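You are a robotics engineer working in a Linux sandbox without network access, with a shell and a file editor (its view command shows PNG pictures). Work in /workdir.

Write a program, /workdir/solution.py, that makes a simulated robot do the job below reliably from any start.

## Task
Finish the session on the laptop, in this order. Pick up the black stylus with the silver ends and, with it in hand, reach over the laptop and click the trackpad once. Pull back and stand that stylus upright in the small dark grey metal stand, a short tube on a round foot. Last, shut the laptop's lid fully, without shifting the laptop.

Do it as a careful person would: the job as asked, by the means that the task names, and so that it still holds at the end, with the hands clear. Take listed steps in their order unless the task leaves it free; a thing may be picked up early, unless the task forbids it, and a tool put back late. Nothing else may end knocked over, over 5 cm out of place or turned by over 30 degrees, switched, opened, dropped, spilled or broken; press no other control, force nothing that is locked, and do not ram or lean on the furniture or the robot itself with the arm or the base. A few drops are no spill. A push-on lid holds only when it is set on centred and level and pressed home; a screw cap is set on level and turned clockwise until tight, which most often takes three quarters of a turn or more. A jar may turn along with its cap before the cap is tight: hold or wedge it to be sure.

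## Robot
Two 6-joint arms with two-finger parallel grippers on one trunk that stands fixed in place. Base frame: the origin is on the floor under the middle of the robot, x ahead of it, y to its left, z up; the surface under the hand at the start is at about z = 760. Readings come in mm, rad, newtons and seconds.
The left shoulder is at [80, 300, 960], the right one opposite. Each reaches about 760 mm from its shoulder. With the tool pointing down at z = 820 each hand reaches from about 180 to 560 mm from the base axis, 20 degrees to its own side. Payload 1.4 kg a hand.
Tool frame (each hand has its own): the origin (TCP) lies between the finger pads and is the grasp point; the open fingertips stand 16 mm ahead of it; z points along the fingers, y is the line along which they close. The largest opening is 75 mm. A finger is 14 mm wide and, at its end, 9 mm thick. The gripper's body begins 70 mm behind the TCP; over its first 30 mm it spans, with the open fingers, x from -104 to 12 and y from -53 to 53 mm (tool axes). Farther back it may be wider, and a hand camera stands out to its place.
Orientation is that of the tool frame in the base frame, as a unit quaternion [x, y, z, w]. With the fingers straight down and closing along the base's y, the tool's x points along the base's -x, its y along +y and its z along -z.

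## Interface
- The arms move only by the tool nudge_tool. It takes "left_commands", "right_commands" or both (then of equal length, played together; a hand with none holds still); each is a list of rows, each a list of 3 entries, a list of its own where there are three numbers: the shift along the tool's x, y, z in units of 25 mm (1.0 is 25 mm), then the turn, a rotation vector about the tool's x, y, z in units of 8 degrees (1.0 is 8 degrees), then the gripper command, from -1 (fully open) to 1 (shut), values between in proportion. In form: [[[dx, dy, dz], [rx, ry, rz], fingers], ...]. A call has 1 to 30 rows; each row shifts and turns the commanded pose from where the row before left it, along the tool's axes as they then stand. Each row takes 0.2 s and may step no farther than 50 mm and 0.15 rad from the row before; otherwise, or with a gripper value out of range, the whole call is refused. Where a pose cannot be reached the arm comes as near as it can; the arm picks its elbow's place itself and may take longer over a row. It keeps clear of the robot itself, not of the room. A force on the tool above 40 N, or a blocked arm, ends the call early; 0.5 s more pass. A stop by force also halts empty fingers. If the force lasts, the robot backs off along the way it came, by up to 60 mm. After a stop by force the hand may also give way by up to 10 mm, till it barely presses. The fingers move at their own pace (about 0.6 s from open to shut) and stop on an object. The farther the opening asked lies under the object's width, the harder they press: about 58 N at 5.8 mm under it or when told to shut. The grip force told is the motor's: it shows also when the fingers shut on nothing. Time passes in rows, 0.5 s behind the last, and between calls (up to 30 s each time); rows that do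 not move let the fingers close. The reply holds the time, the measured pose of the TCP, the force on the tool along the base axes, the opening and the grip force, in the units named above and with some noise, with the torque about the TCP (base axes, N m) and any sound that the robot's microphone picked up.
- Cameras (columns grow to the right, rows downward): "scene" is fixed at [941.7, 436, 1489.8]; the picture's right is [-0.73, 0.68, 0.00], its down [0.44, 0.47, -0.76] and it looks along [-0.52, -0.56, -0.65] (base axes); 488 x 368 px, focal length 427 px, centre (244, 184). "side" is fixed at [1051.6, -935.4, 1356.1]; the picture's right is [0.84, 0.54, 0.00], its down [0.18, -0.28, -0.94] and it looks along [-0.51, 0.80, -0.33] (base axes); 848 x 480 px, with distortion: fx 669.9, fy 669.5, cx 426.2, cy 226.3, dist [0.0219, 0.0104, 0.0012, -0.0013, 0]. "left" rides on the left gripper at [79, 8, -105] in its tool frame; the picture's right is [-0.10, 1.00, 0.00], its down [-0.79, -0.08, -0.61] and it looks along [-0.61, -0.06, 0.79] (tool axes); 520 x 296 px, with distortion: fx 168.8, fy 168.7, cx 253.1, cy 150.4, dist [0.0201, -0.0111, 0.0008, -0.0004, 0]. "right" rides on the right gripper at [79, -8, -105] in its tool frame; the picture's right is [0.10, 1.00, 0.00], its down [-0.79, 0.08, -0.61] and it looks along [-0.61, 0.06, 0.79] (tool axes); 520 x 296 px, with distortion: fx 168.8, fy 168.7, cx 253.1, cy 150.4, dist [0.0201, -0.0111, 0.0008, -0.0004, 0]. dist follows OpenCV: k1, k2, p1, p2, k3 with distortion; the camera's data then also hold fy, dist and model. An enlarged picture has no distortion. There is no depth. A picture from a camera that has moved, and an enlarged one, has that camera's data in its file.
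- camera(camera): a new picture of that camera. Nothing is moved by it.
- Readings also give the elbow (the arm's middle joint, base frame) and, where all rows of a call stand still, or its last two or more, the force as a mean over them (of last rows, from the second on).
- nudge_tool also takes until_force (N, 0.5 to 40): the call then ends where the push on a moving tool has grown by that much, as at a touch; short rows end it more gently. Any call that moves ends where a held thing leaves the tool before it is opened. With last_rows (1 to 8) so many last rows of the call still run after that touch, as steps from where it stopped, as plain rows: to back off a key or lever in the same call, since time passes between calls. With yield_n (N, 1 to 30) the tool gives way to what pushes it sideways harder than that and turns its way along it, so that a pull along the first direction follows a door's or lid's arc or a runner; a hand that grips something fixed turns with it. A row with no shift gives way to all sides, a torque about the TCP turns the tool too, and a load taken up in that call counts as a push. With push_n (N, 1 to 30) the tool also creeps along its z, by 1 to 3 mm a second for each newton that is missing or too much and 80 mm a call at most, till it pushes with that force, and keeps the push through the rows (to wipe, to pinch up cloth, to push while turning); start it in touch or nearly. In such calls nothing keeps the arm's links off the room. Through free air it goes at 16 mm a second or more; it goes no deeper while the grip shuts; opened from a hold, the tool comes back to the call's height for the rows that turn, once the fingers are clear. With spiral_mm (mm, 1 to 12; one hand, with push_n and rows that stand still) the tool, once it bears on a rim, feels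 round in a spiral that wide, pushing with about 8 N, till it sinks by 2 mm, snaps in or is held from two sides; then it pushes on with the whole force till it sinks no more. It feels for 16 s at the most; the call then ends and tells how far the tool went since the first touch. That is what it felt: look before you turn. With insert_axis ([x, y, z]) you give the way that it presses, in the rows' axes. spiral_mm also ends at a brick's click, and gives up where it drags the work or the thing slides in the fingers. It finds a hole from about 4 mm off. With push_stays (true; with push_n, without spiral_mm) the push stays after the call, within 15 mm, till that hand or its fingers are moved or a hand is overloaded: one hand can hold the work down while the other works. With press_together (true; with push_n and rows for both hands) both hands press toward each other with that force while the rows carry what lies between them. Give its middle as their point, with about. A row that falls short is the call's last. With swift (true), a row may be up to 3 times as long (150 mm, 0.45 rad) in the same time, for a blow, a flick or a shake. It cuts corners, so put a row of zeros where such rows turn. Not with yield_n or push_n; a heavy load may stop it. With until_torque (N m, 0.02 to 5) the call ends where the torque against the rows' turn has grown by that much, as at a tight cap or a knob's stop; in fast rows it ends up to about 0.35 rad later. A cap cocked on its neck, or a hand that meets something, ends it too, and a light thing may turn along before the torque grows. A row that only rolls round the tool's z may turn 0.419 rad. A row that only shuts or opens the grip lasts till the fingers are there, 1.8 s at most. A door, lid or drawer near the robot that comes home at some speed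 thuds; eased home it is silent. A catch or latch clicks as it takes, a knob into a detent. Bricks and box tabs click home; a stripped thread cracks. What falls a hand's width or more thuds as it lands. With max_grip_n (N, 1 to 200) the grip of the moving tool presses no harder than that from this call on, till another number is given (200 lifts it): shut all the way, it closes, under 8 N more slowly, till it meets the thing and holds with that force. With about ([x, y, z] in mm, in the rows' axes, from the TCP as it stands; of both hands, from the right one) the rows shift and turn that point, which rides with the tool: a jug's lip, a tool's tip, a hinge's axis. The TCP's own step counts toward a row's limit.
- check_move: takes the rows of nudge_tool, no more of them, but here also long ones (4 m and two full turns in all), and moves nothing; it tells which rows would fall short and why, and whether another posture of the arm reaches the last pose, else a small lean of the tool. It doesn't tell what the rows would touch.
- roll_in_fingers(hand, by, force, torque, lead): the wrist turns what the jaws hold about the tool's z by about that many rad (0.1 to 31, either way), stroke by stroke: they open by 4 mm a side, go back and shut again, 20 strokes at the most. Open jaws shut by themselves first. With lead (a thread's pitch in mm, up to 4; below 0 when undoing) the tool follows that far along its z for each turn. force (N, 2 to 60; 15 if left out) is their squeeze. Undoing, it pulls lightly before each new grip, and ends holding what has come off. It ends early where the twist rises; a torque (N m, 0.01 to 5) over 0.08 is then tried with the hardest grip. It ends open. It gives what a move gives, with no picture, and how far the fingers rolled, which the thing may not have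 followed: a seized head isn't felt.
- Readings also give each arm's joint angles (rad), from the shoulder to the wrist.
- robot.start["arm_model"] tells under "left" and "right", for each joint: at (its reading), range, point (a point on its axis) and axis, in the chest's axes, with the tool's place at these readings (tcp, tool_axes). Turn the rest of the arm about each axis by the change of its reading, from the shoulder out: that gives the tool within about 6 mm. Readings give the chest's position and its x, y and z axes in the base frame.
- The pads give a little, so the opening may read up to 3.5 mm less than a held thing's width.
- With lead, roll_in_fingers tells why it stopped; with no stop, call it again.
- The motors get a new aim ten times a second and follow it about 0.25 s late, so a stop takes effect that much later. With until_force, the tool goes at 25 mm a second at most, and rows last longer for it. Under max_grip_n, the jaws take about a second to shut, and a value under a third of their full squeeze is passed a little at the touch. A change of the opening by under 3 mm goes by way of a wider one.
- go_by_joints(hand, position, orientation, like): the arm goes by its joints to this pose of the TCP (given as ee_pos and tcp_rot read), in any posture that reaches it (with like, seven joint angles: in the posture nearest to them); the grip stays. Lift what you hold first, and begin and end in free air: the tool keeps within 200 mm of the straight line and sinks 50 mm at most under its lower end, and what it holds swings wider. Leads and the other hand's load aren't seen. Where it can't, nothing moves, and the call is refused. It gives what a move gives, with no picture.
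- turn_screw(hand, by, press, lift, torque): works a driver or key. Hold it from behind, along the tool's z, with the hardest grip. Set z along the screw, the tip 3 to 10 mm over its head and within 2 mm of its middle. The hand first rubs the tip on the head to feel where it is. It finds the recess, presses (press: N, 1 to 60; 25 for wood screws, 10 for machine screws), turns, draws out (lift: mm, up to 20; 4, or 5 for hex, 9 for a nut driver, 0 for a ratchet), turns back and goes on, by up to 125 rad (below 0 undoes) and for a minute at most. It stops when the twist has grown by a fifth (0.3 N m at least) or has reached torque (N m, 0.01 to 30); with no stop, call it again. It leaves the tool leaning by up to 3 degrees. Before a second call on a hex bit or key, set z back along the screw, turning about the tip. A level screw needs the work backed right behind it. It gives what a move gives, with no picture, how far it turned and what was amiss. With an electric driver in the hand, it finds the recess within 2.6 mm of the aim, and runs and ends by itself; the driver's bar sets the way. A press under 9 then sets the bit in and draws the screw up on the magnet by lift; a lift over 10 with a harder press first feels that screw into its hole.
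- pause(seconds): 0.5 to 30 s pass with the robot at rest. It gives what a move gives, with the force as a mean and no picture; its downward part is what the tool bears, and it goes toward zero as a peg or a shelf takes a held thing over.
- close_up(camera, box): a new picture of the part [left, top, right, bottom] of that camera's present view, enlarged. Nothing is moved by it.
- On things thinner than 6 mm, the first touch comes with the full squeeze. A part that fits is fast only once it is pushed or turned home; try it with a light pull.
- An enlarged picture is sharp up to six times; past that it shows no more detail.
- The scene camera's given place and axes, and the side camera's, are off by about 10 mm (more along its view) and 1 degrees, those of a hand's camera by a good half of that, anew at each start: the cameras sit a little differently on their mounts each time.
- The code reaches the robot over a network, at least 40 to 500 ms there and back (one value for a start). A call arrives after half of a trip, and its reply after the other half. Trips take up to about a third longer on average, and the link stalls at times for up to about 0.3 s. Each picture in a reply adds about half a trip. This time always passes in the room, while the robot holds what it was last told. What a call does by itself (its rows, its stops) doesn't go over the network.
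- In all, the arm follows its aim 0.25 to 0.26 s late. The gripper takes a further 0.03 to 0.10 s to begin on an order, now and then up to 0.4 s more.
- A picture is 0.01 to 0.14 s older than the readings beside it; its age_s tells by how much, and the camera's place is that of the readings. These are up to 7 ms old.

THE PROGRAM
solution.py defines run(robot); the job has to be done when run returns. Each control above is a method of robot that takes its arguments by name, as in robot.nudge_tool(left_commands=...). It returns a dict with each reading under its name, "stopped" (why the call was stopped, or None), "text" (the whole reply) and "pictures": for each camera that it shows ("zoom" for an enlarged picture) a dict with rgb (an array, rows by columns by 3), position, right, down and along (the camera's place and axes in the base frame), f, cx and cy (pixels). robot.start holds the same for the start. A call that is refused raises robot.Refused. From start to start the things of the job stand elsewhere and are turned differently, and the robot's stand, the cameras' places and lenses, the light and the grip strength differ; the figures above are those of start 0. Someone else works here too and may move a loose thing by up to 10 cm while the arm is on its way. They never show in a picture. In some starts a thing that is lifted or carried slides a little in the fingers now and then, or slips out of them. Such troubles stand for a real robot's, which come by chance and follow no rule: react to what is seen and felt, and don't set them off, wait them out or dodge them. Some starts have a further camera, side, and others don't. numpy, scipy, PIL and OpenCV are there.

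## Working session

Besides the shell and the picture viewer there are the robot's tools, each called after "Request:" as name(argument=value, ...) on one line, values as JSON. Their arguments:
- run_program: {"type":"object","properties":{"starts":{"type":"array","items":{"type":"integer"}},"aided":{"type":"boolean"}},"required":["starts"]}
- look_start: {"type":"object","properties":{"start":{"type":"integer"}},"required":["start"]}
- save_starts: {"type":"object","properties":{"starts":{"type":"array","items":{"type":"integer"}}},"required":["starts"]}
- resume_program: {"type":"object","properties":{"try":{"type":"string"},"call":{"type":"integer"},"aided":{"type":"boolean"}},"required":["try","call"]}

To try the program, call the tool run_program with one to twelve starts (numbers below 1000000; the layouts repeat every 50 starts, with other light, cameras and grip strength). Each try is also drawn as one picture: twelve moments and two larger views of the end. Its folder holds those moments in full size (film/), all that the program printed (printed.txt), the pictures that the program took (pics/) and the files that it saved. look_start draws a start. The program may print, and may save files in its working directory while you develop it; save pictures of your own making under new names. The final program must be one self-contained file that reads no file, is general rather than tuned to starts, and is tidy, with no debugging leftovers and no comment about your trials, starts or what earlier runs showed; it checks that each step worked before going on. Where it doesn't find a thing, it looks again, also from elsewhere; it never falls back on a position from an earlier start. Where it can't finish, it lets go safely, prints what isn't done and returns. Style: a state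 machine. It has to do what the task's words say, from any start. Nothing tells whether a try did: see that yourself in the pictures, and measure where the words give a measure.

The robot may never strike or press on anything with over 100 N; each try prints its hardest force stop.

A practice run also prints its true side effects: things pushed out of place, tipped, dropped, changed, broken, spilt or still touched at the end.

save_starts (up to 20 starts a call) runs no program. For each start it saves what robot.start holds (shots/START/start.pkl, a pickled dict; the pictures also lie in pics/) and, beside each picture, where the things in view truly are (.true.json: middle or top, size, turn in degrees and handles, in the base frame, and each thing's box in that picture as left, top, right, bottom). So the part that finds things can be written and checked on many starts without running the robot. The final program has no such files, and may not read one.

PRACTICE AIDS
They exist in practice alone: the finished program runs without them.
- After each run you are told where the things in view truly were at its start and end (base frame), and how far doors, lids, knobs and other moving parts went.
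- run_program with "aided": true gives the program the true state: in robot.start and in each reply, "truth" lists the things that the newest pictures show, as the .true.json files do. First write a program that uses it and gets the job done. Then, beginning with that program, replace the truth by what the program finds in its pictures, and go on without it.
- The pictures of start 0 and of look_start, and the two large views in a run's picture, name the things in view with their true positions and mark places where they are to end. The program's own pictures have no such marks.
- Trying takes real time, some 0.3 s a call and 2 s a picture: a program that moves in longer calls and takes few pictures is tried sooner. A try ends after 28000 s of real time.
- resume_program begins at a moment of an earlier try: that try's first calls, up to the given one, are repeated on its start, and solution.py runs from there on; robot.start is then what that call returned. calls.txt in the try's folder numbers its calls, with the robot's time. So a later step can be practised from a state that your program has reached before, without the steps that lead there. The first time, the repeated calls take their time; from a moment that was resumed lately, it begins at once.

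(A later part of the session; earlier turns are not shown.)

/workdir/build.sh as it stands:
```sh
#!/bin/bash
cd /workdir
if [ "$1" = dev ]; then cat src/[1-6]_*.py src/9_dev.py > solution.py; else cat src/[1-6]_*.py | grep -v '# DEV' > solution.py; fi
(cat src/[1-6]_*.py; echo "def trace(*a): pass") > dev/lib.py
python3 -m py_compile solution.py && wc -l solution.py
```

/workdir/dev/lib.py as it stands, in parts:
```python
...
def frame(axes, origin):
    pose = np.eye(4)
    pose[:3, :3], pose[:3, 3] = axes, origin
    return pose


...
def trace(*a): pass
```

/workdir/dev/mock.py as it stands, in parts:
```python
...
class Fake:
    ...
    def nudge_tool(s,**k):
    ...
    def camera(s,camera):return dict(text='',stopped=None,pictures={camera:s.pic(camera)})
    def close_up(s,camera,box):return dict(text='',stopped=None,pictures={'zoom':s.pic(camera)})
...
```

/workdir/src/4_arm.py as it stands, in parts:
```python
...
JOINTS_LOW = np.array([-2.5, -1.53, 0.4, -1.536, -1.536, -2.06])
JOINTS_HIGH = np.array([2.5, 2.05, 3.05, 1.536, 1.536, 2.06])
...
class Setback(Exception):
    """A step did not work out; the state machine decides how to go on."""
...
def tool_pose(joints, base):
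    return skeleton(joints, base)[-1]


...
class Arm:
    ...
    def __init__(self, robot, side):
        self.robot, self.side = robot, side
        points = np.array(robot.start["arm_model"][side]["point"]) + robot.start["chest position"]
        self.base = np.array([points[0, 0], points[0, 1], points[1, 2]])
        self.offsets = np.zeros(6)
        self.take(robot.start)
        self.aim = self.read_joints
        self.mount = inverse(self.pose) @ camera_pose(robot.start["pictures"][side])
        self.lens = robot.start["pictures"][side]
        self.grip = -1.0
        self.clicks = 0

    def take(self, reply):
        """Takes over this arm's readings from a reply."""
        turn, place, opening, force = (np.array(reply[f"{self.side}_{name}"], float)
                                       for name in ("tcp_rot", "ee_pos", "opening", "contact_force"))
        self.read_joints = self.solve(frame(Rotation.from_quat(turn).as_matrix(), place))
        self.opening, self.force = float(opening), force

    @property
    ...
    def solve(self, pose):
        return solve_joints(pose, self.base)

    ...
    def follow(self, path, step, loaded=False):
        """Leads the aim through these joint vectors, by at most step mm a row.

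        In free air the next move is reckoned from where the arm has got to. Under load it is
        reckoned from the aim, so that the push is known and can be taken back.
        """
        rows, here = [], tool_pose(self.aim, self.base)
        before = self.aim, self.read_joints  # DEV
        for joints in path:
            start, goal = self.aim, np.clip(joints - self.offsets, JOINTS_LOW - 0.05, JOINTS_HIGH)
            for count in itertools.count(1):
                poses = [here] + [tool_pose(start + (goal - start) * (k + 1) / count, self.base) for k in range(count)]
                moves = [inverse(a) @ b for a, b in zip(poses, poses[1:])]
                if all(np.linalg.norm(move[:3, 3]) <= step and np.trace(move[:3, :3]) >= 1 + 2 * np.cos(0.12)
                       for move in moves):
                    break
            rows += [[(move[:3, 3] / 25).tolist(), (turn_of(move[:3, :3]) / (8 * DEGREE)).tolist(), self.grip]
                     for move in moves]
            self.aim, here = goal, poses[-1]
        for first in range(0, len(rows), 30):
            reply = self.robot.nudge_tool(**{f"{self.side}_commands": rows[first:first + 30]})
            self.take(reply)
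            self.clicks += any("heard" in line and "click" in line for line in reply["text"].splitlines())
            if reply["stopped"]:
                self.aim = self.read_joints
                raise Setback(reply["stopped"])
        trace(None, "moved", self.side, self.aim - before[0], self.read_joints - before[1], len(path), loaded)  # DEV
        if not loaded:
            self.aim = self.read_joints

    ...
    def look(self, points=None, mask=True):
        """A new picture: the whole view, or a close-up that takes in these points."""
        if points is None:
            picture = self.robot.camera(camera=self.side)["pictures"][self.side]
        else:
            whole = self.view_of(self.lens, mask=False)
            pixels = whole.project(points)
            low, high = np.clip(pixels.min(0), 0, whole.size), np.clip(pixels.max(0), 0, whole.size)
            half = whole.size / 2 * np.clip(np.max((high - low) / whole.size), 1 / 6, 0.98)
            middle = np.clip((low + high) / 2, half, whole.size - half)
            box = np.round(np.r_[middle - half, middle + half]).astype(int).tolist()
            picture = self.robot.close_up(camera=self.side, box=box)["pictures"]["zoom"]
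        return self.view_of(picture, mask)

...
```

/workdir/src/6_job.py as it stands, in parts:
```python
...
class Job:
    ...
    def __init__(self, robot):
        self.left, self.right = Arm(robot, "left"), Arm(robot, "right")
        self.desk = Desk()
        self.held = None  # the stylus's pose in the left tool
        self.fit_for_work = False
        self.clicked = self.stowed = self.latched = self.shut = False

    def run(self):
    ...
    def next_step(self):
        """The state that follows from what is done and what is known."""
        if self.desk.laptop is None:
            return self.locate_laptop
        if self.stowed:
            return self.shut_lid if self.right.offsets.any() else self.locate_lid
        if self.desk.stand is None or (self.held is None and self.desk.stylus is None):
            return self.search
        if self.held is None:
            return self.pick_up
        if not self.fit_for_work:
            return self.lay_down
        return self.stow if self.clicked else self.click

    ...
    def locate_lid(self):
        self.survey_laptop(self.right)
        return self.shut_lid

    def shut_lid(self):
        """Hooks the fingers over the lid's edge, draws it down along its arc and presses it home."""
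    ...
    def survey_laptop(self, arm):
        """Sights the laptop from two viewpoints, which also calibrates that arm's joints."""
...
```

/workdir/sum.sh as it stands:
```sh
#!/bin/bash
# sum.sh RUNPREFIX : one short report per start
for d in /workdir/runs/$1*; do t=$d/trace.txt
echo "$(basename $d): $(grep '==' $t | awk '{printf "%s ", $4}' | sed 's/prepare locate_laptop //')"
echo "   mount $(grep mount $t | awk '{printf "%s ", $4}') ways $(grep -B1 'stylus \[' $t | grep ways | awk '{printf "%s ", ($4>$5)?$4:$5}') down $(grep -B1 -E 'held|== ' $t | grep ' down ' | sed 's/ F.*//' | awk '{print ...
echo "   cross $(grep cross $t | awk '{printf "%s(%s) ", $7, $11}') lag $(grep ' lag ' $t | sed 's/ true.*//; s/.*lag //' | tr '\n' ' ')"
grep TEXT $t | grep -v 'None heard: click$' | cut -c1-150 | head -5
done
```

```bash
cd /workdir && cat src/9_dev.py; ./sum.sh 014; ls runs | tail -20; cat dev/mock.py
```

```text
# ---- development tracing
import pickle, traceback, time
TRUTH = {}
class Tap:
    def __init__(s, robot):
        s.r, s.start, s.Refused, s.n, s.log, s.job = robot, robot.start, robot.Refused, 0, [], None
        s.moves = []; s.reads = []; s.out = open('trace.txt', 'w'); s.eat(robot.start)
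    def eat(s, r):
        s.last = r if 'clock' in r else s.last
        for t in r.get('truth', []):
            if 'key' not in t['name']: TRUTH.setdefault(t['name'], {}).update(t)
    def __getattr__(s, name):
        def call(**k):
            r = getattr(s.r, name)(**k); s.n += 1; s.eat(r)
            extra = [l for l in r['text'].split('\n') if not l.startswith(('left', 'right', 'chest', 'clock', 'truth', 'stop'))]
            if name == 'nudge_tool' and (extra or r['stopped']): s.say('   TEXT', r['stopped'], ' | '.join(extra)[:300])
            if name == 'nudge_tool' and s.job is not None:
                s.reads.append(dict(n=s.n, state=getattr(s, 'state', ''), held=s.job.held, offsets=s.job.left.offsets, stylus=[t for t in r.get('truth', []) if t['name'] == 'stylus'], **{k: v for k, v in r.items() if k.startswith(('left', 'right', 'clock'))}))
            if name in ('camera', 'close_up'):
                j = s.job; a = j.right if k['camera'] == 'right' else j.left
                s.log.append(dict(n=s.n, cam=k['camera'], pic=list(r['pictures'].values())[0], state=getattr(s, 'state', ''),
                    T=a.pose, mount=a.mount, open=a.opening, held=j.held, desk=dict(vars(j.desk)), offsets=a.offsets, joints=a.joints,
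                    truth={k: dict(v) for k, v in TRUTH.items()}))
            return r
        return call
    def say(s, *a):
        def f(v):
            if isinstance(v, np.ndarray): return '[' + ' '.join('%.1f' % x for x in v.ravel()) + ']'
            return '%.2f' % v if isinstance(v, (float, np.floating)) else str(v)
        print(s.n, 'p%d' % (len(s.log) - 1), *map(f, a), file=s.out, flush=True)
def true_stylus():
    t = TRUTH.get('stylus')
    if not t: return np.zeros(3), UP
    tl, yw = t['tilt'] * DEGREE, t['yaw'] * DEGREE
    return np.array(t['centre'], float), np.cos(tl) * heading(yw) + np.sin(tl) * UP
def trace(job, tag, *v):
    job = TAP.job; L, R, say = job.left, job.right, TAP.say
    c, ax = true_stylus(); sd = TRUTH.get('stylus stand', {}); top = np.array([*sd.get('top', sd.get('centre', [0, 0]))[:2], 810.])
    if tag == 'STATE': TAP.state = v[0]; say('==', v[0], 't=%.0f' % TAP.last.get('clock', 0))
    elif tag == 'laptop' and v[0] is not None:
        p = TRUTH.get('laptop lid', {}).get('pivot', [0, 0, 0]); say(tag, 'err', v[0][:3, 3] - [p[0], p[1], 760], 'rot', turn_of(v[0][:3, :3]) / DEGREE, *v[1:])
    elif tag == 'stylus' and v[0] is not None:
        say(tag, middle_of(v[0]), 'err', middle_of(v[0]) - c, 'yaw', (yaw_of(v[0][:3, 2]) - yaw_of(ax)) / DEGREE, 'tilt', np.arcsin(v[0][2, 2]) / DEGREE, *v[1:])
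    elif tag == 'stand' and v[0] is not None:
        say(tag, 'err', apply(v[0], 50 * UP) - top, 'rot', turn_of(v[0][:3, :3]) / DEGREE, *v[1:])
    elif tag == 'held':
        h = v[0]; w = L.pose @ h
        say(tag, 'tip', h[:3, 3], 'lean', np.arctan2(-h[2, 2], -h[0, 2]) / DEGREE, 'err', middle_of(w) - c, 'open', L.opening, *v[1:])
    elif tag in ('tip', 'press'):
        say(tag, *v, 'tip', apply(L.pose, job.held[:3, 3]), 'true', c - 61 * ax, 'F', L.force, 'pad', TRUTH.get('trackpad', {}).get('now'), 'dq', (L.aim - L.read_joints) / DEGREE)
    elif tag in ('miss', 'lag'):
        say(tag, *v, 'true', c - 61 * ax - top, 'axis', ax / DEGREE, 'stand', top, 'F', L.force)
    elif tag == 'lid':
        t = TRUTH.get('laptop lid', {}); say(tag, *v, 'at', R.pose[:3, 3], 'F', R.force, 'true', t.get('now'), t.get('pivot'))
    elif tag == 'moved': TAP.moves.append(v)
    elif tag == 'scene':
        for cam in ('scene', 'side'):
            if cam not in TAP.start['pictures']: continue
            w = View(TAP.start['pictures'][cam]); half = w.size / 12 * (1.3 if cam == 'scene' else 1); u = np.clip(w.project(top + 5 * UP), half, w.size - half)
            view = View(TAP.close_up(camera=cam, box=np.round(np.r_[u - half, u + half]).astype(int).tolist())['pictures']['zoom'])
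            g = on_table(*top[:2]); f = Fit(view, stand_outline, slide_onto(view, stand_outline, g, 45), [8, 8, 8, .005, .005, 1e-4], (3, 2, 1.5, 1, .7), pivot=UP * 50)
            exp = shifted(L.pose @ job.held, apply(f.pose, 50 * UP) - apply(job.desk.stand, 50 * UP))
            h = Fit(view, held_outline, exp, [4, 4, 4, .03, .03, 1e-4], (5, 3, 2, 1.2, .8), 0.1, pivot=15 * UP)
            right = unit(np.cross(top - view.eye, UP)); d = (h.pose[:3, 3] - exp[:3, 3]) @ right; c = right @ heading(v[0])
            say('cross', cam, 'depth err %.2f' % (-d / c), 'cos %.2f' % c, f.support, h.support)
    elif tag == 'down': say(tag, *v, 'F', L.force, 'z', L.pose[2, 3])
    else: say(tag, *v)
def run(robot):
    global TAP
    TAP = Tap(robot)
    try:
        TAP.job = Job(TAP); TAP.job.run()
    except Exception:
        print(traceback.format_exc()[-900:])
    finally:
        for l in TAP.log: l['pic'] = dict(l['pic'])
        pickle.dump(TAP.moves, open('moves.pkl', 'wb')); pickle.dump(TAP.reads, open('reads.pkl', 'wb'))
        pickle.dump(TAP.log, open('log.pkl', 'wb'))
014_start18: search pick_up lay_down pick_up click stow check_standing locate_lid shut_lid check_lid 
   mount 0.97 1.00  ways 0.63 0.82 0.76 0.99 0.97  down -6/3.4 -12/-3.3 -6/2.1  lean 23 23 22 22 22 
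   cross 0.20(0.69) 0.08(1.00)  lag [0.5 -0.4 1.4] [-0.2 -0.5 1.6] [-0.5 -0.5 0.9] [-1.4 -0.7 -0.0] [-1.0 -1.0 0.6] 
014_start30: search pick_up lay_down pick_up click stow check_standing locate_lid shut_lid check_lid 
   mount 0.92 1.00  ways 0.77 0.63 0.57 0.97 0.89  down -9/0.6 -12/-4.3 -6/1.6  lean 23 22 22 22 22 
   cross 0.39(0.77) 0.72(0.93)  lag [-0.2 -0.5 -0.6] [-0.3 -0.8 0.7] [-1.1 -0.6 0.8] [-1.2 -0.4 -0.0] [-0.8 -0.3 0.8] 
014_start31: search pick_up lay_down pick_up click stow check_standing locate_lid shut_lid check_lid 
   mount 0.89 1.00  ways 0.88 0.71 0.69 0.81 0.83  down -12/-3.0 -15/-7.5 -6/1.9  lean 23 22 22 22 22 
   cross 3.49(0.77) -0.13(0.97)  lag [0.2 -0.3 0.7] [-0.1 -0.0 0.0] [-0.5 0.3 -1.6] [0.2 -1.1 -1.7] [1.0 -0.7 0.4] 
014_start4: search pick_up click stow check_standing locate_lid shut_lid check_lid 
   mount 0.95 1.00  ways 0.61 0.83 0.85  down -6/1.0  lean 25 24 24 24 24 24 
   cross 0.47(0.85) 0.23(0.93)  lag [0.0 -0.6 -0.1] [0.4 -0.9 -1.3] [0.5 -1.5 -1.1] [-0.6 -1.4 -0.0] [-0.6 -0.5 -1.4] 
014_start5: search pick_up click stow check_standing locate_lid shut_lid check_lid 
   mount 0.90 0.98  ways 0.71 0.99 0.97  down -6/3.3  lean 23 22 22 22 22 
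   cross -0.21(0.77) 0.96(1.00)  lag [-0.9 -2.3 -1.2] [0.2 -2.6 -0.8] [0.3 -2.4 -0.3] [0.6 -3.0 -0.5] [0.1 -3.1 -0.1] 
014_start6: search pick_up click stow check_standing locate_lid shut_lid check_lid 
   mount 1.00 1.00  ways 0.69 0.91 0.97  down -6/2.9  lean 24 24 24 24 24 24 
   cross 0.60(0.95) 0.95(1.00)  lag [-0.6 -0.9 -1.0] [-0.4 -1.5 0.1] [-0.1 -1.9 -1.1] [0.4 -1.7 -0.4] [-1.1 -1.8 -1.4] 
010_start0
010_start1
010_start12
011_start0
012_start16
012_start27
012_start3
012_start30
013_start18
013_start28
013_start30
013_start31
013_start36
013_start38
014_start18
014_start30
014_start31
014_start4
014_start5
014_start6
"""dry run for syntax/name errors only: kinematic robot, stale pictures"""
import sys,runpy,os
from common import *
from lib import frame,rotation,Rotation,camera_pose,inverse
class Fake:
    class Refused(Exception):pass
    def __init__(s,i):
        s.start,_=load(i);s.start['truth']=json.load(open(f'/workdir/shots/{i}/pics/000_scene.true.json'))['things'];s.r=dict(s.start)
        s.m={k:inverse(s.T(k))@camera_pose(s.start['pictures'][k]) for k in('left','right')}
    def T(s,side): return frame(Rotation.from_quat(s.r[side+'_tcp_rot']).as_matrix(),s.r[side+'_ee_pos'])
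    def nudge_tool(s,**k):
        r=dict(s.r)
        for side in('left','right'):
            T=s.T(side);rows=k.get(side+'_commands',[]);assert len(rows)<=30
            for d,w,g in rows:
                d=np.array(d)*25;w=np.radians(np.array(w)*8);assert np.linalg.norm(d)<=50 and np.linalg.norm(w)<=.15 and abs(g)<=1
                T=T@frame(rotation(w),d);r[side+'_opening']=max(7.6,(1-g)*37.5)
            r[side+'_ee_pos']=T[:3,3].tolist();r[side+'_tcp_rot']=Rotation.from_matrix(T[:3,:3]).as_quat().tolist()
        r['text']='heard: click';s.r=r;return r
    def pause(s,seconds):return s.r
    def pic(s,c):
        if c in('scene','side'):return s.start['pictures'][c]
        P=s.T(c)@s.m[c];return dict(s.start['pictures'][c],position=P[:3,3],right=P[:3,0],down=P[:3,1],along=P[:3,2])
    def camera(s,camera):return dict(text='',stopped=None,pictures={camera:s.pic(camera)})
    def close_up(s,camera,box):return dict(text='',stopped=None,pictures={'zoom':s.pic(camera)})
if __name__=='__main__':
    os.chdir('/tmp');import importlib.util as U
    sp=U.spec_from_file_location('sol','/workdir/solution.py');M=U.module_from_spec(sp);sp.loader.exec_module(M)
    i=int(sys.argv[1]);_,T=load(i)
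    lap=M.on_table(*T['laptop lid']['pivot'][:2]);sd=T['stylus stand'];stand=M.on_table(*sd.get('top',sd.get('centre'))[:2])
    sty=M.lying_stylus(np.array([*T['stylus']['centre'][:2],764.75]),T['stylus']['yaw']*M.DEGREE)
    # run the real code, then replace its findings
    F=M.Fit.__init__
    def init(s,views,outline,pose,spread,reaches,angle=0.,pivot=np.zeros(3)):
        F(s,views,outline,pose,spread,reaches[:1],angle,pivot);s.pose,s.extra,s.support,s.seen=pose,angle,1.,1.
    M.Fit.__init__=init
    def wrap(name,res):
        f=getattr(M,name);setattr(M,name,lambda *a,**k:(f(*a,**k),res(*a,**k))[1])
    wrap('slide_onto',lambda v,o,p,*a,**k:p);wrap('stylus_guesses',lambda *a:[sty]);wrap('stand_guesses',lambda *a:[stand])
    wrap('find_laptop',lambda v:M.fit_laptop(v,lap,M.LID_OPEN,.1))
    M.run(Fake(i))
```

```bash
cd /workdir && python3 - <<'EOF'
import re
def sub(path, old, new, n=1):
    s=open(path).read(); assert s.count(old)>=1, (path, old); open(path,'w').write(s.replace(old,new) if n==0 else s.replace(old,new,n))
A='src/4_arm.py'; J='src/6_job.py'; P='src/5_plan.py'
sub(A,'''        turn, place, opening, force = (np.array(reply[f"{self.side}_{name}"], float)
                                       for name in ("tcp_rot", "ee_pos", "opening", "contact_force"))
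        self.read_joints = self.solve(frame(Rotation.from_quat(turn).as_matrix(), place))
        self.opening, self.force = float(opening), force
''','''        turn, place, opening = (reply[f"{self.side}_{name}"] for name in ("tcp_rot", "ee_pos", "opening"))
        self.read_joints = self.solve(frame(Rotation.from_quat(turn).as_matrix(), place))
        self.opening = float(opening)
        self.force = np.array(reply[f"{self.side}_contact_force"], float)  # DEV

    def ask(self, control, **arguments):
        try:
            return control(**arguments)
        except self.robot.Refused as refusal:
            raise Setback(f"the robot refused: {refusal}") from refusal
''')
sub(A,'''        for first in range(0, len(rows), 30):
            reply = self.robot.nudge_tool(**{f"{self.side}_commands": rows[first:first + 30]})
''','''        aim, self.aim = self.aim, before
        for first in range(0, len(rows), 30):
            reply = self.ask(self.robot.nudge_tool, **{f"{self.side}_commands": rows[first:first + 30]})
''') if False else None
sub(A,'''        rows, here = [], tool_pose(self.aim, self.base)
        before = self.aim, self.read_joints  # DEV
        for joints in path:
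            start, goal = self.aim, np.clip(joints - self.offsets, JOINTS_LOW - 0.05, JOINTS_HIGH)
            for count in itertools.count(1):
                poses = [here] + [tool_pose(start + (goal - start) * (k + 1) / count, self.base) for k in range(count)]
''','''        rows, aim = [], self.aim
        for joints in path:
            start, aim = aim, np.clip(joints - self.offsets, JOINTS_LOW - 0.05, JOINTS_HIGH)
            for count in itertools.count(1):
                poses = [tool_pose(between, self.base) for between in np.linspace(start, aim, count + 1)]
''')
sub(A,'''            self.aim, here = goal, poses[-1]
''','')
sub(A,'''            reply = self.robot.nudge_tool(**{f"{self.side}_commands": rows[first:first + 30]})
            self.take(reply)
''','''            reply = self.ask(self.robot.nudge_tool, **{f"{self.side}_commands": rows[first:first + 30]})
            self.take(reply)
            self.aim = self.read_joints
''')
sub(A,'''                self.aim = self.read_joints
                raise Setback(reply["stopped"])
        trace(None, "moved", self.side, self.aim - before[0], self.read_joints - before[1], len(path), loaded)  # DEV
        if not loaded:
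            self.aim = self.read_joints
''','''                raise Setback(reply["stopped"])
        if loaded:
            self.aim = aim
''')
sub(A,'self.robot.camera(camera=self.side)','self.ask(self.robot.camera, camera=self.side)')
sub(A,'self.robot.close_up(camera=self.side, box=box)','self.ask(self.robot.close_up, camera=self.side, box=box)')
sub(J,'''        self.clicked = self.stowed = self.latched = self.shut = False
''','''        self.clicked = self.stowed = self.lid_located = self.latched = self.shut = False
''')
sub(J,'self.shut_lid if self.right.offsets.any() else self.locate_lid','self.shut_lid if self.lid_located else self.locate_lid')
sub(J,'''        self.survey_laptop(self.right)
        return self.shut_lid
''','''        self.survey_laptop(self.right)
        self.lid_located = True
        return self.shut_lid
''')
EOF
sed -n 78,125p src/4_arm.py; ./build.sh dev && cd dev && python3 mock.py 7 | tail -3
```

```text
            return control(**arguments)
        except self.robot.Refused as refusal:
            raise Setback(f"the robot refused: {refusal}") from refusal

    @property
    def joints(self):
        return self.read_joints + self.offsets

    @property
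    def pose(self):
        return tool_pose(self.joints, self.base)

    def solve(self, pose):
        return solve_joints(pose, self.base)

    def leeway(self, pose):
        """How far the joint nearest to its limit stays from it at this pose."""
        joints = self.solve(pose) - self.offsets
        return min(np.min(joints - JOINTS_LOW), np.min(JOINTS_HIGH - joints))

    # Motion. The joints are soft, so the aim (what they are told) differs from where they are.

    def follow(self, path, step, loaded=False):
        """Leads the aim through these joint vectors, by at most step mm a row.

        In free air the next move is reckoned from where the arm has got to. Under load it is
        reckoned from the aim, so that the push is known and can be taken back.
        """
        rows, aim = [], self.aim
        for joints in path:
            start, aim = aim, np.clip(joints - self.offsets, JOINTS_LOW - 0.05, JOINTS_HIGH)
            for count in itertools.count(1):
                poses = [tool_pose(between, self.base) for between in np.linspace(start, aim, count + 1)]
                moves = [inverse(a) @ b for a, b in zip(poses, poses[1:])]
                if all(np.linalg.norm(move[:3, 3]) <= step and np.trace(move[:3, :3]) >= 1 + 2 * np.cos(0.12)
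                       for move in moves):
                    break
            rows += [[(move[:3, 3] / 25).tolist(), (turn_of(move[:3, :3]) / (8 * DEGREE)).tolist(), self.grip]
                     for move in moves]
        for first in range(0, len(rows), 30):
            reply = self.ask(self.robot.nudge_tool, **{f"{self.side}_commands": rows[first:first + 30]})
            self.take(reply)
            self.aim = self.read_joints
            self.clicks += any("heard" in line and "click" in line for line in reply["text"].splitlines())
            if reply["stopped"]:
                raise Setback(reply["stopped"])
        if loaded:
            self.aim = aim
1406 solution.py
Done.
```

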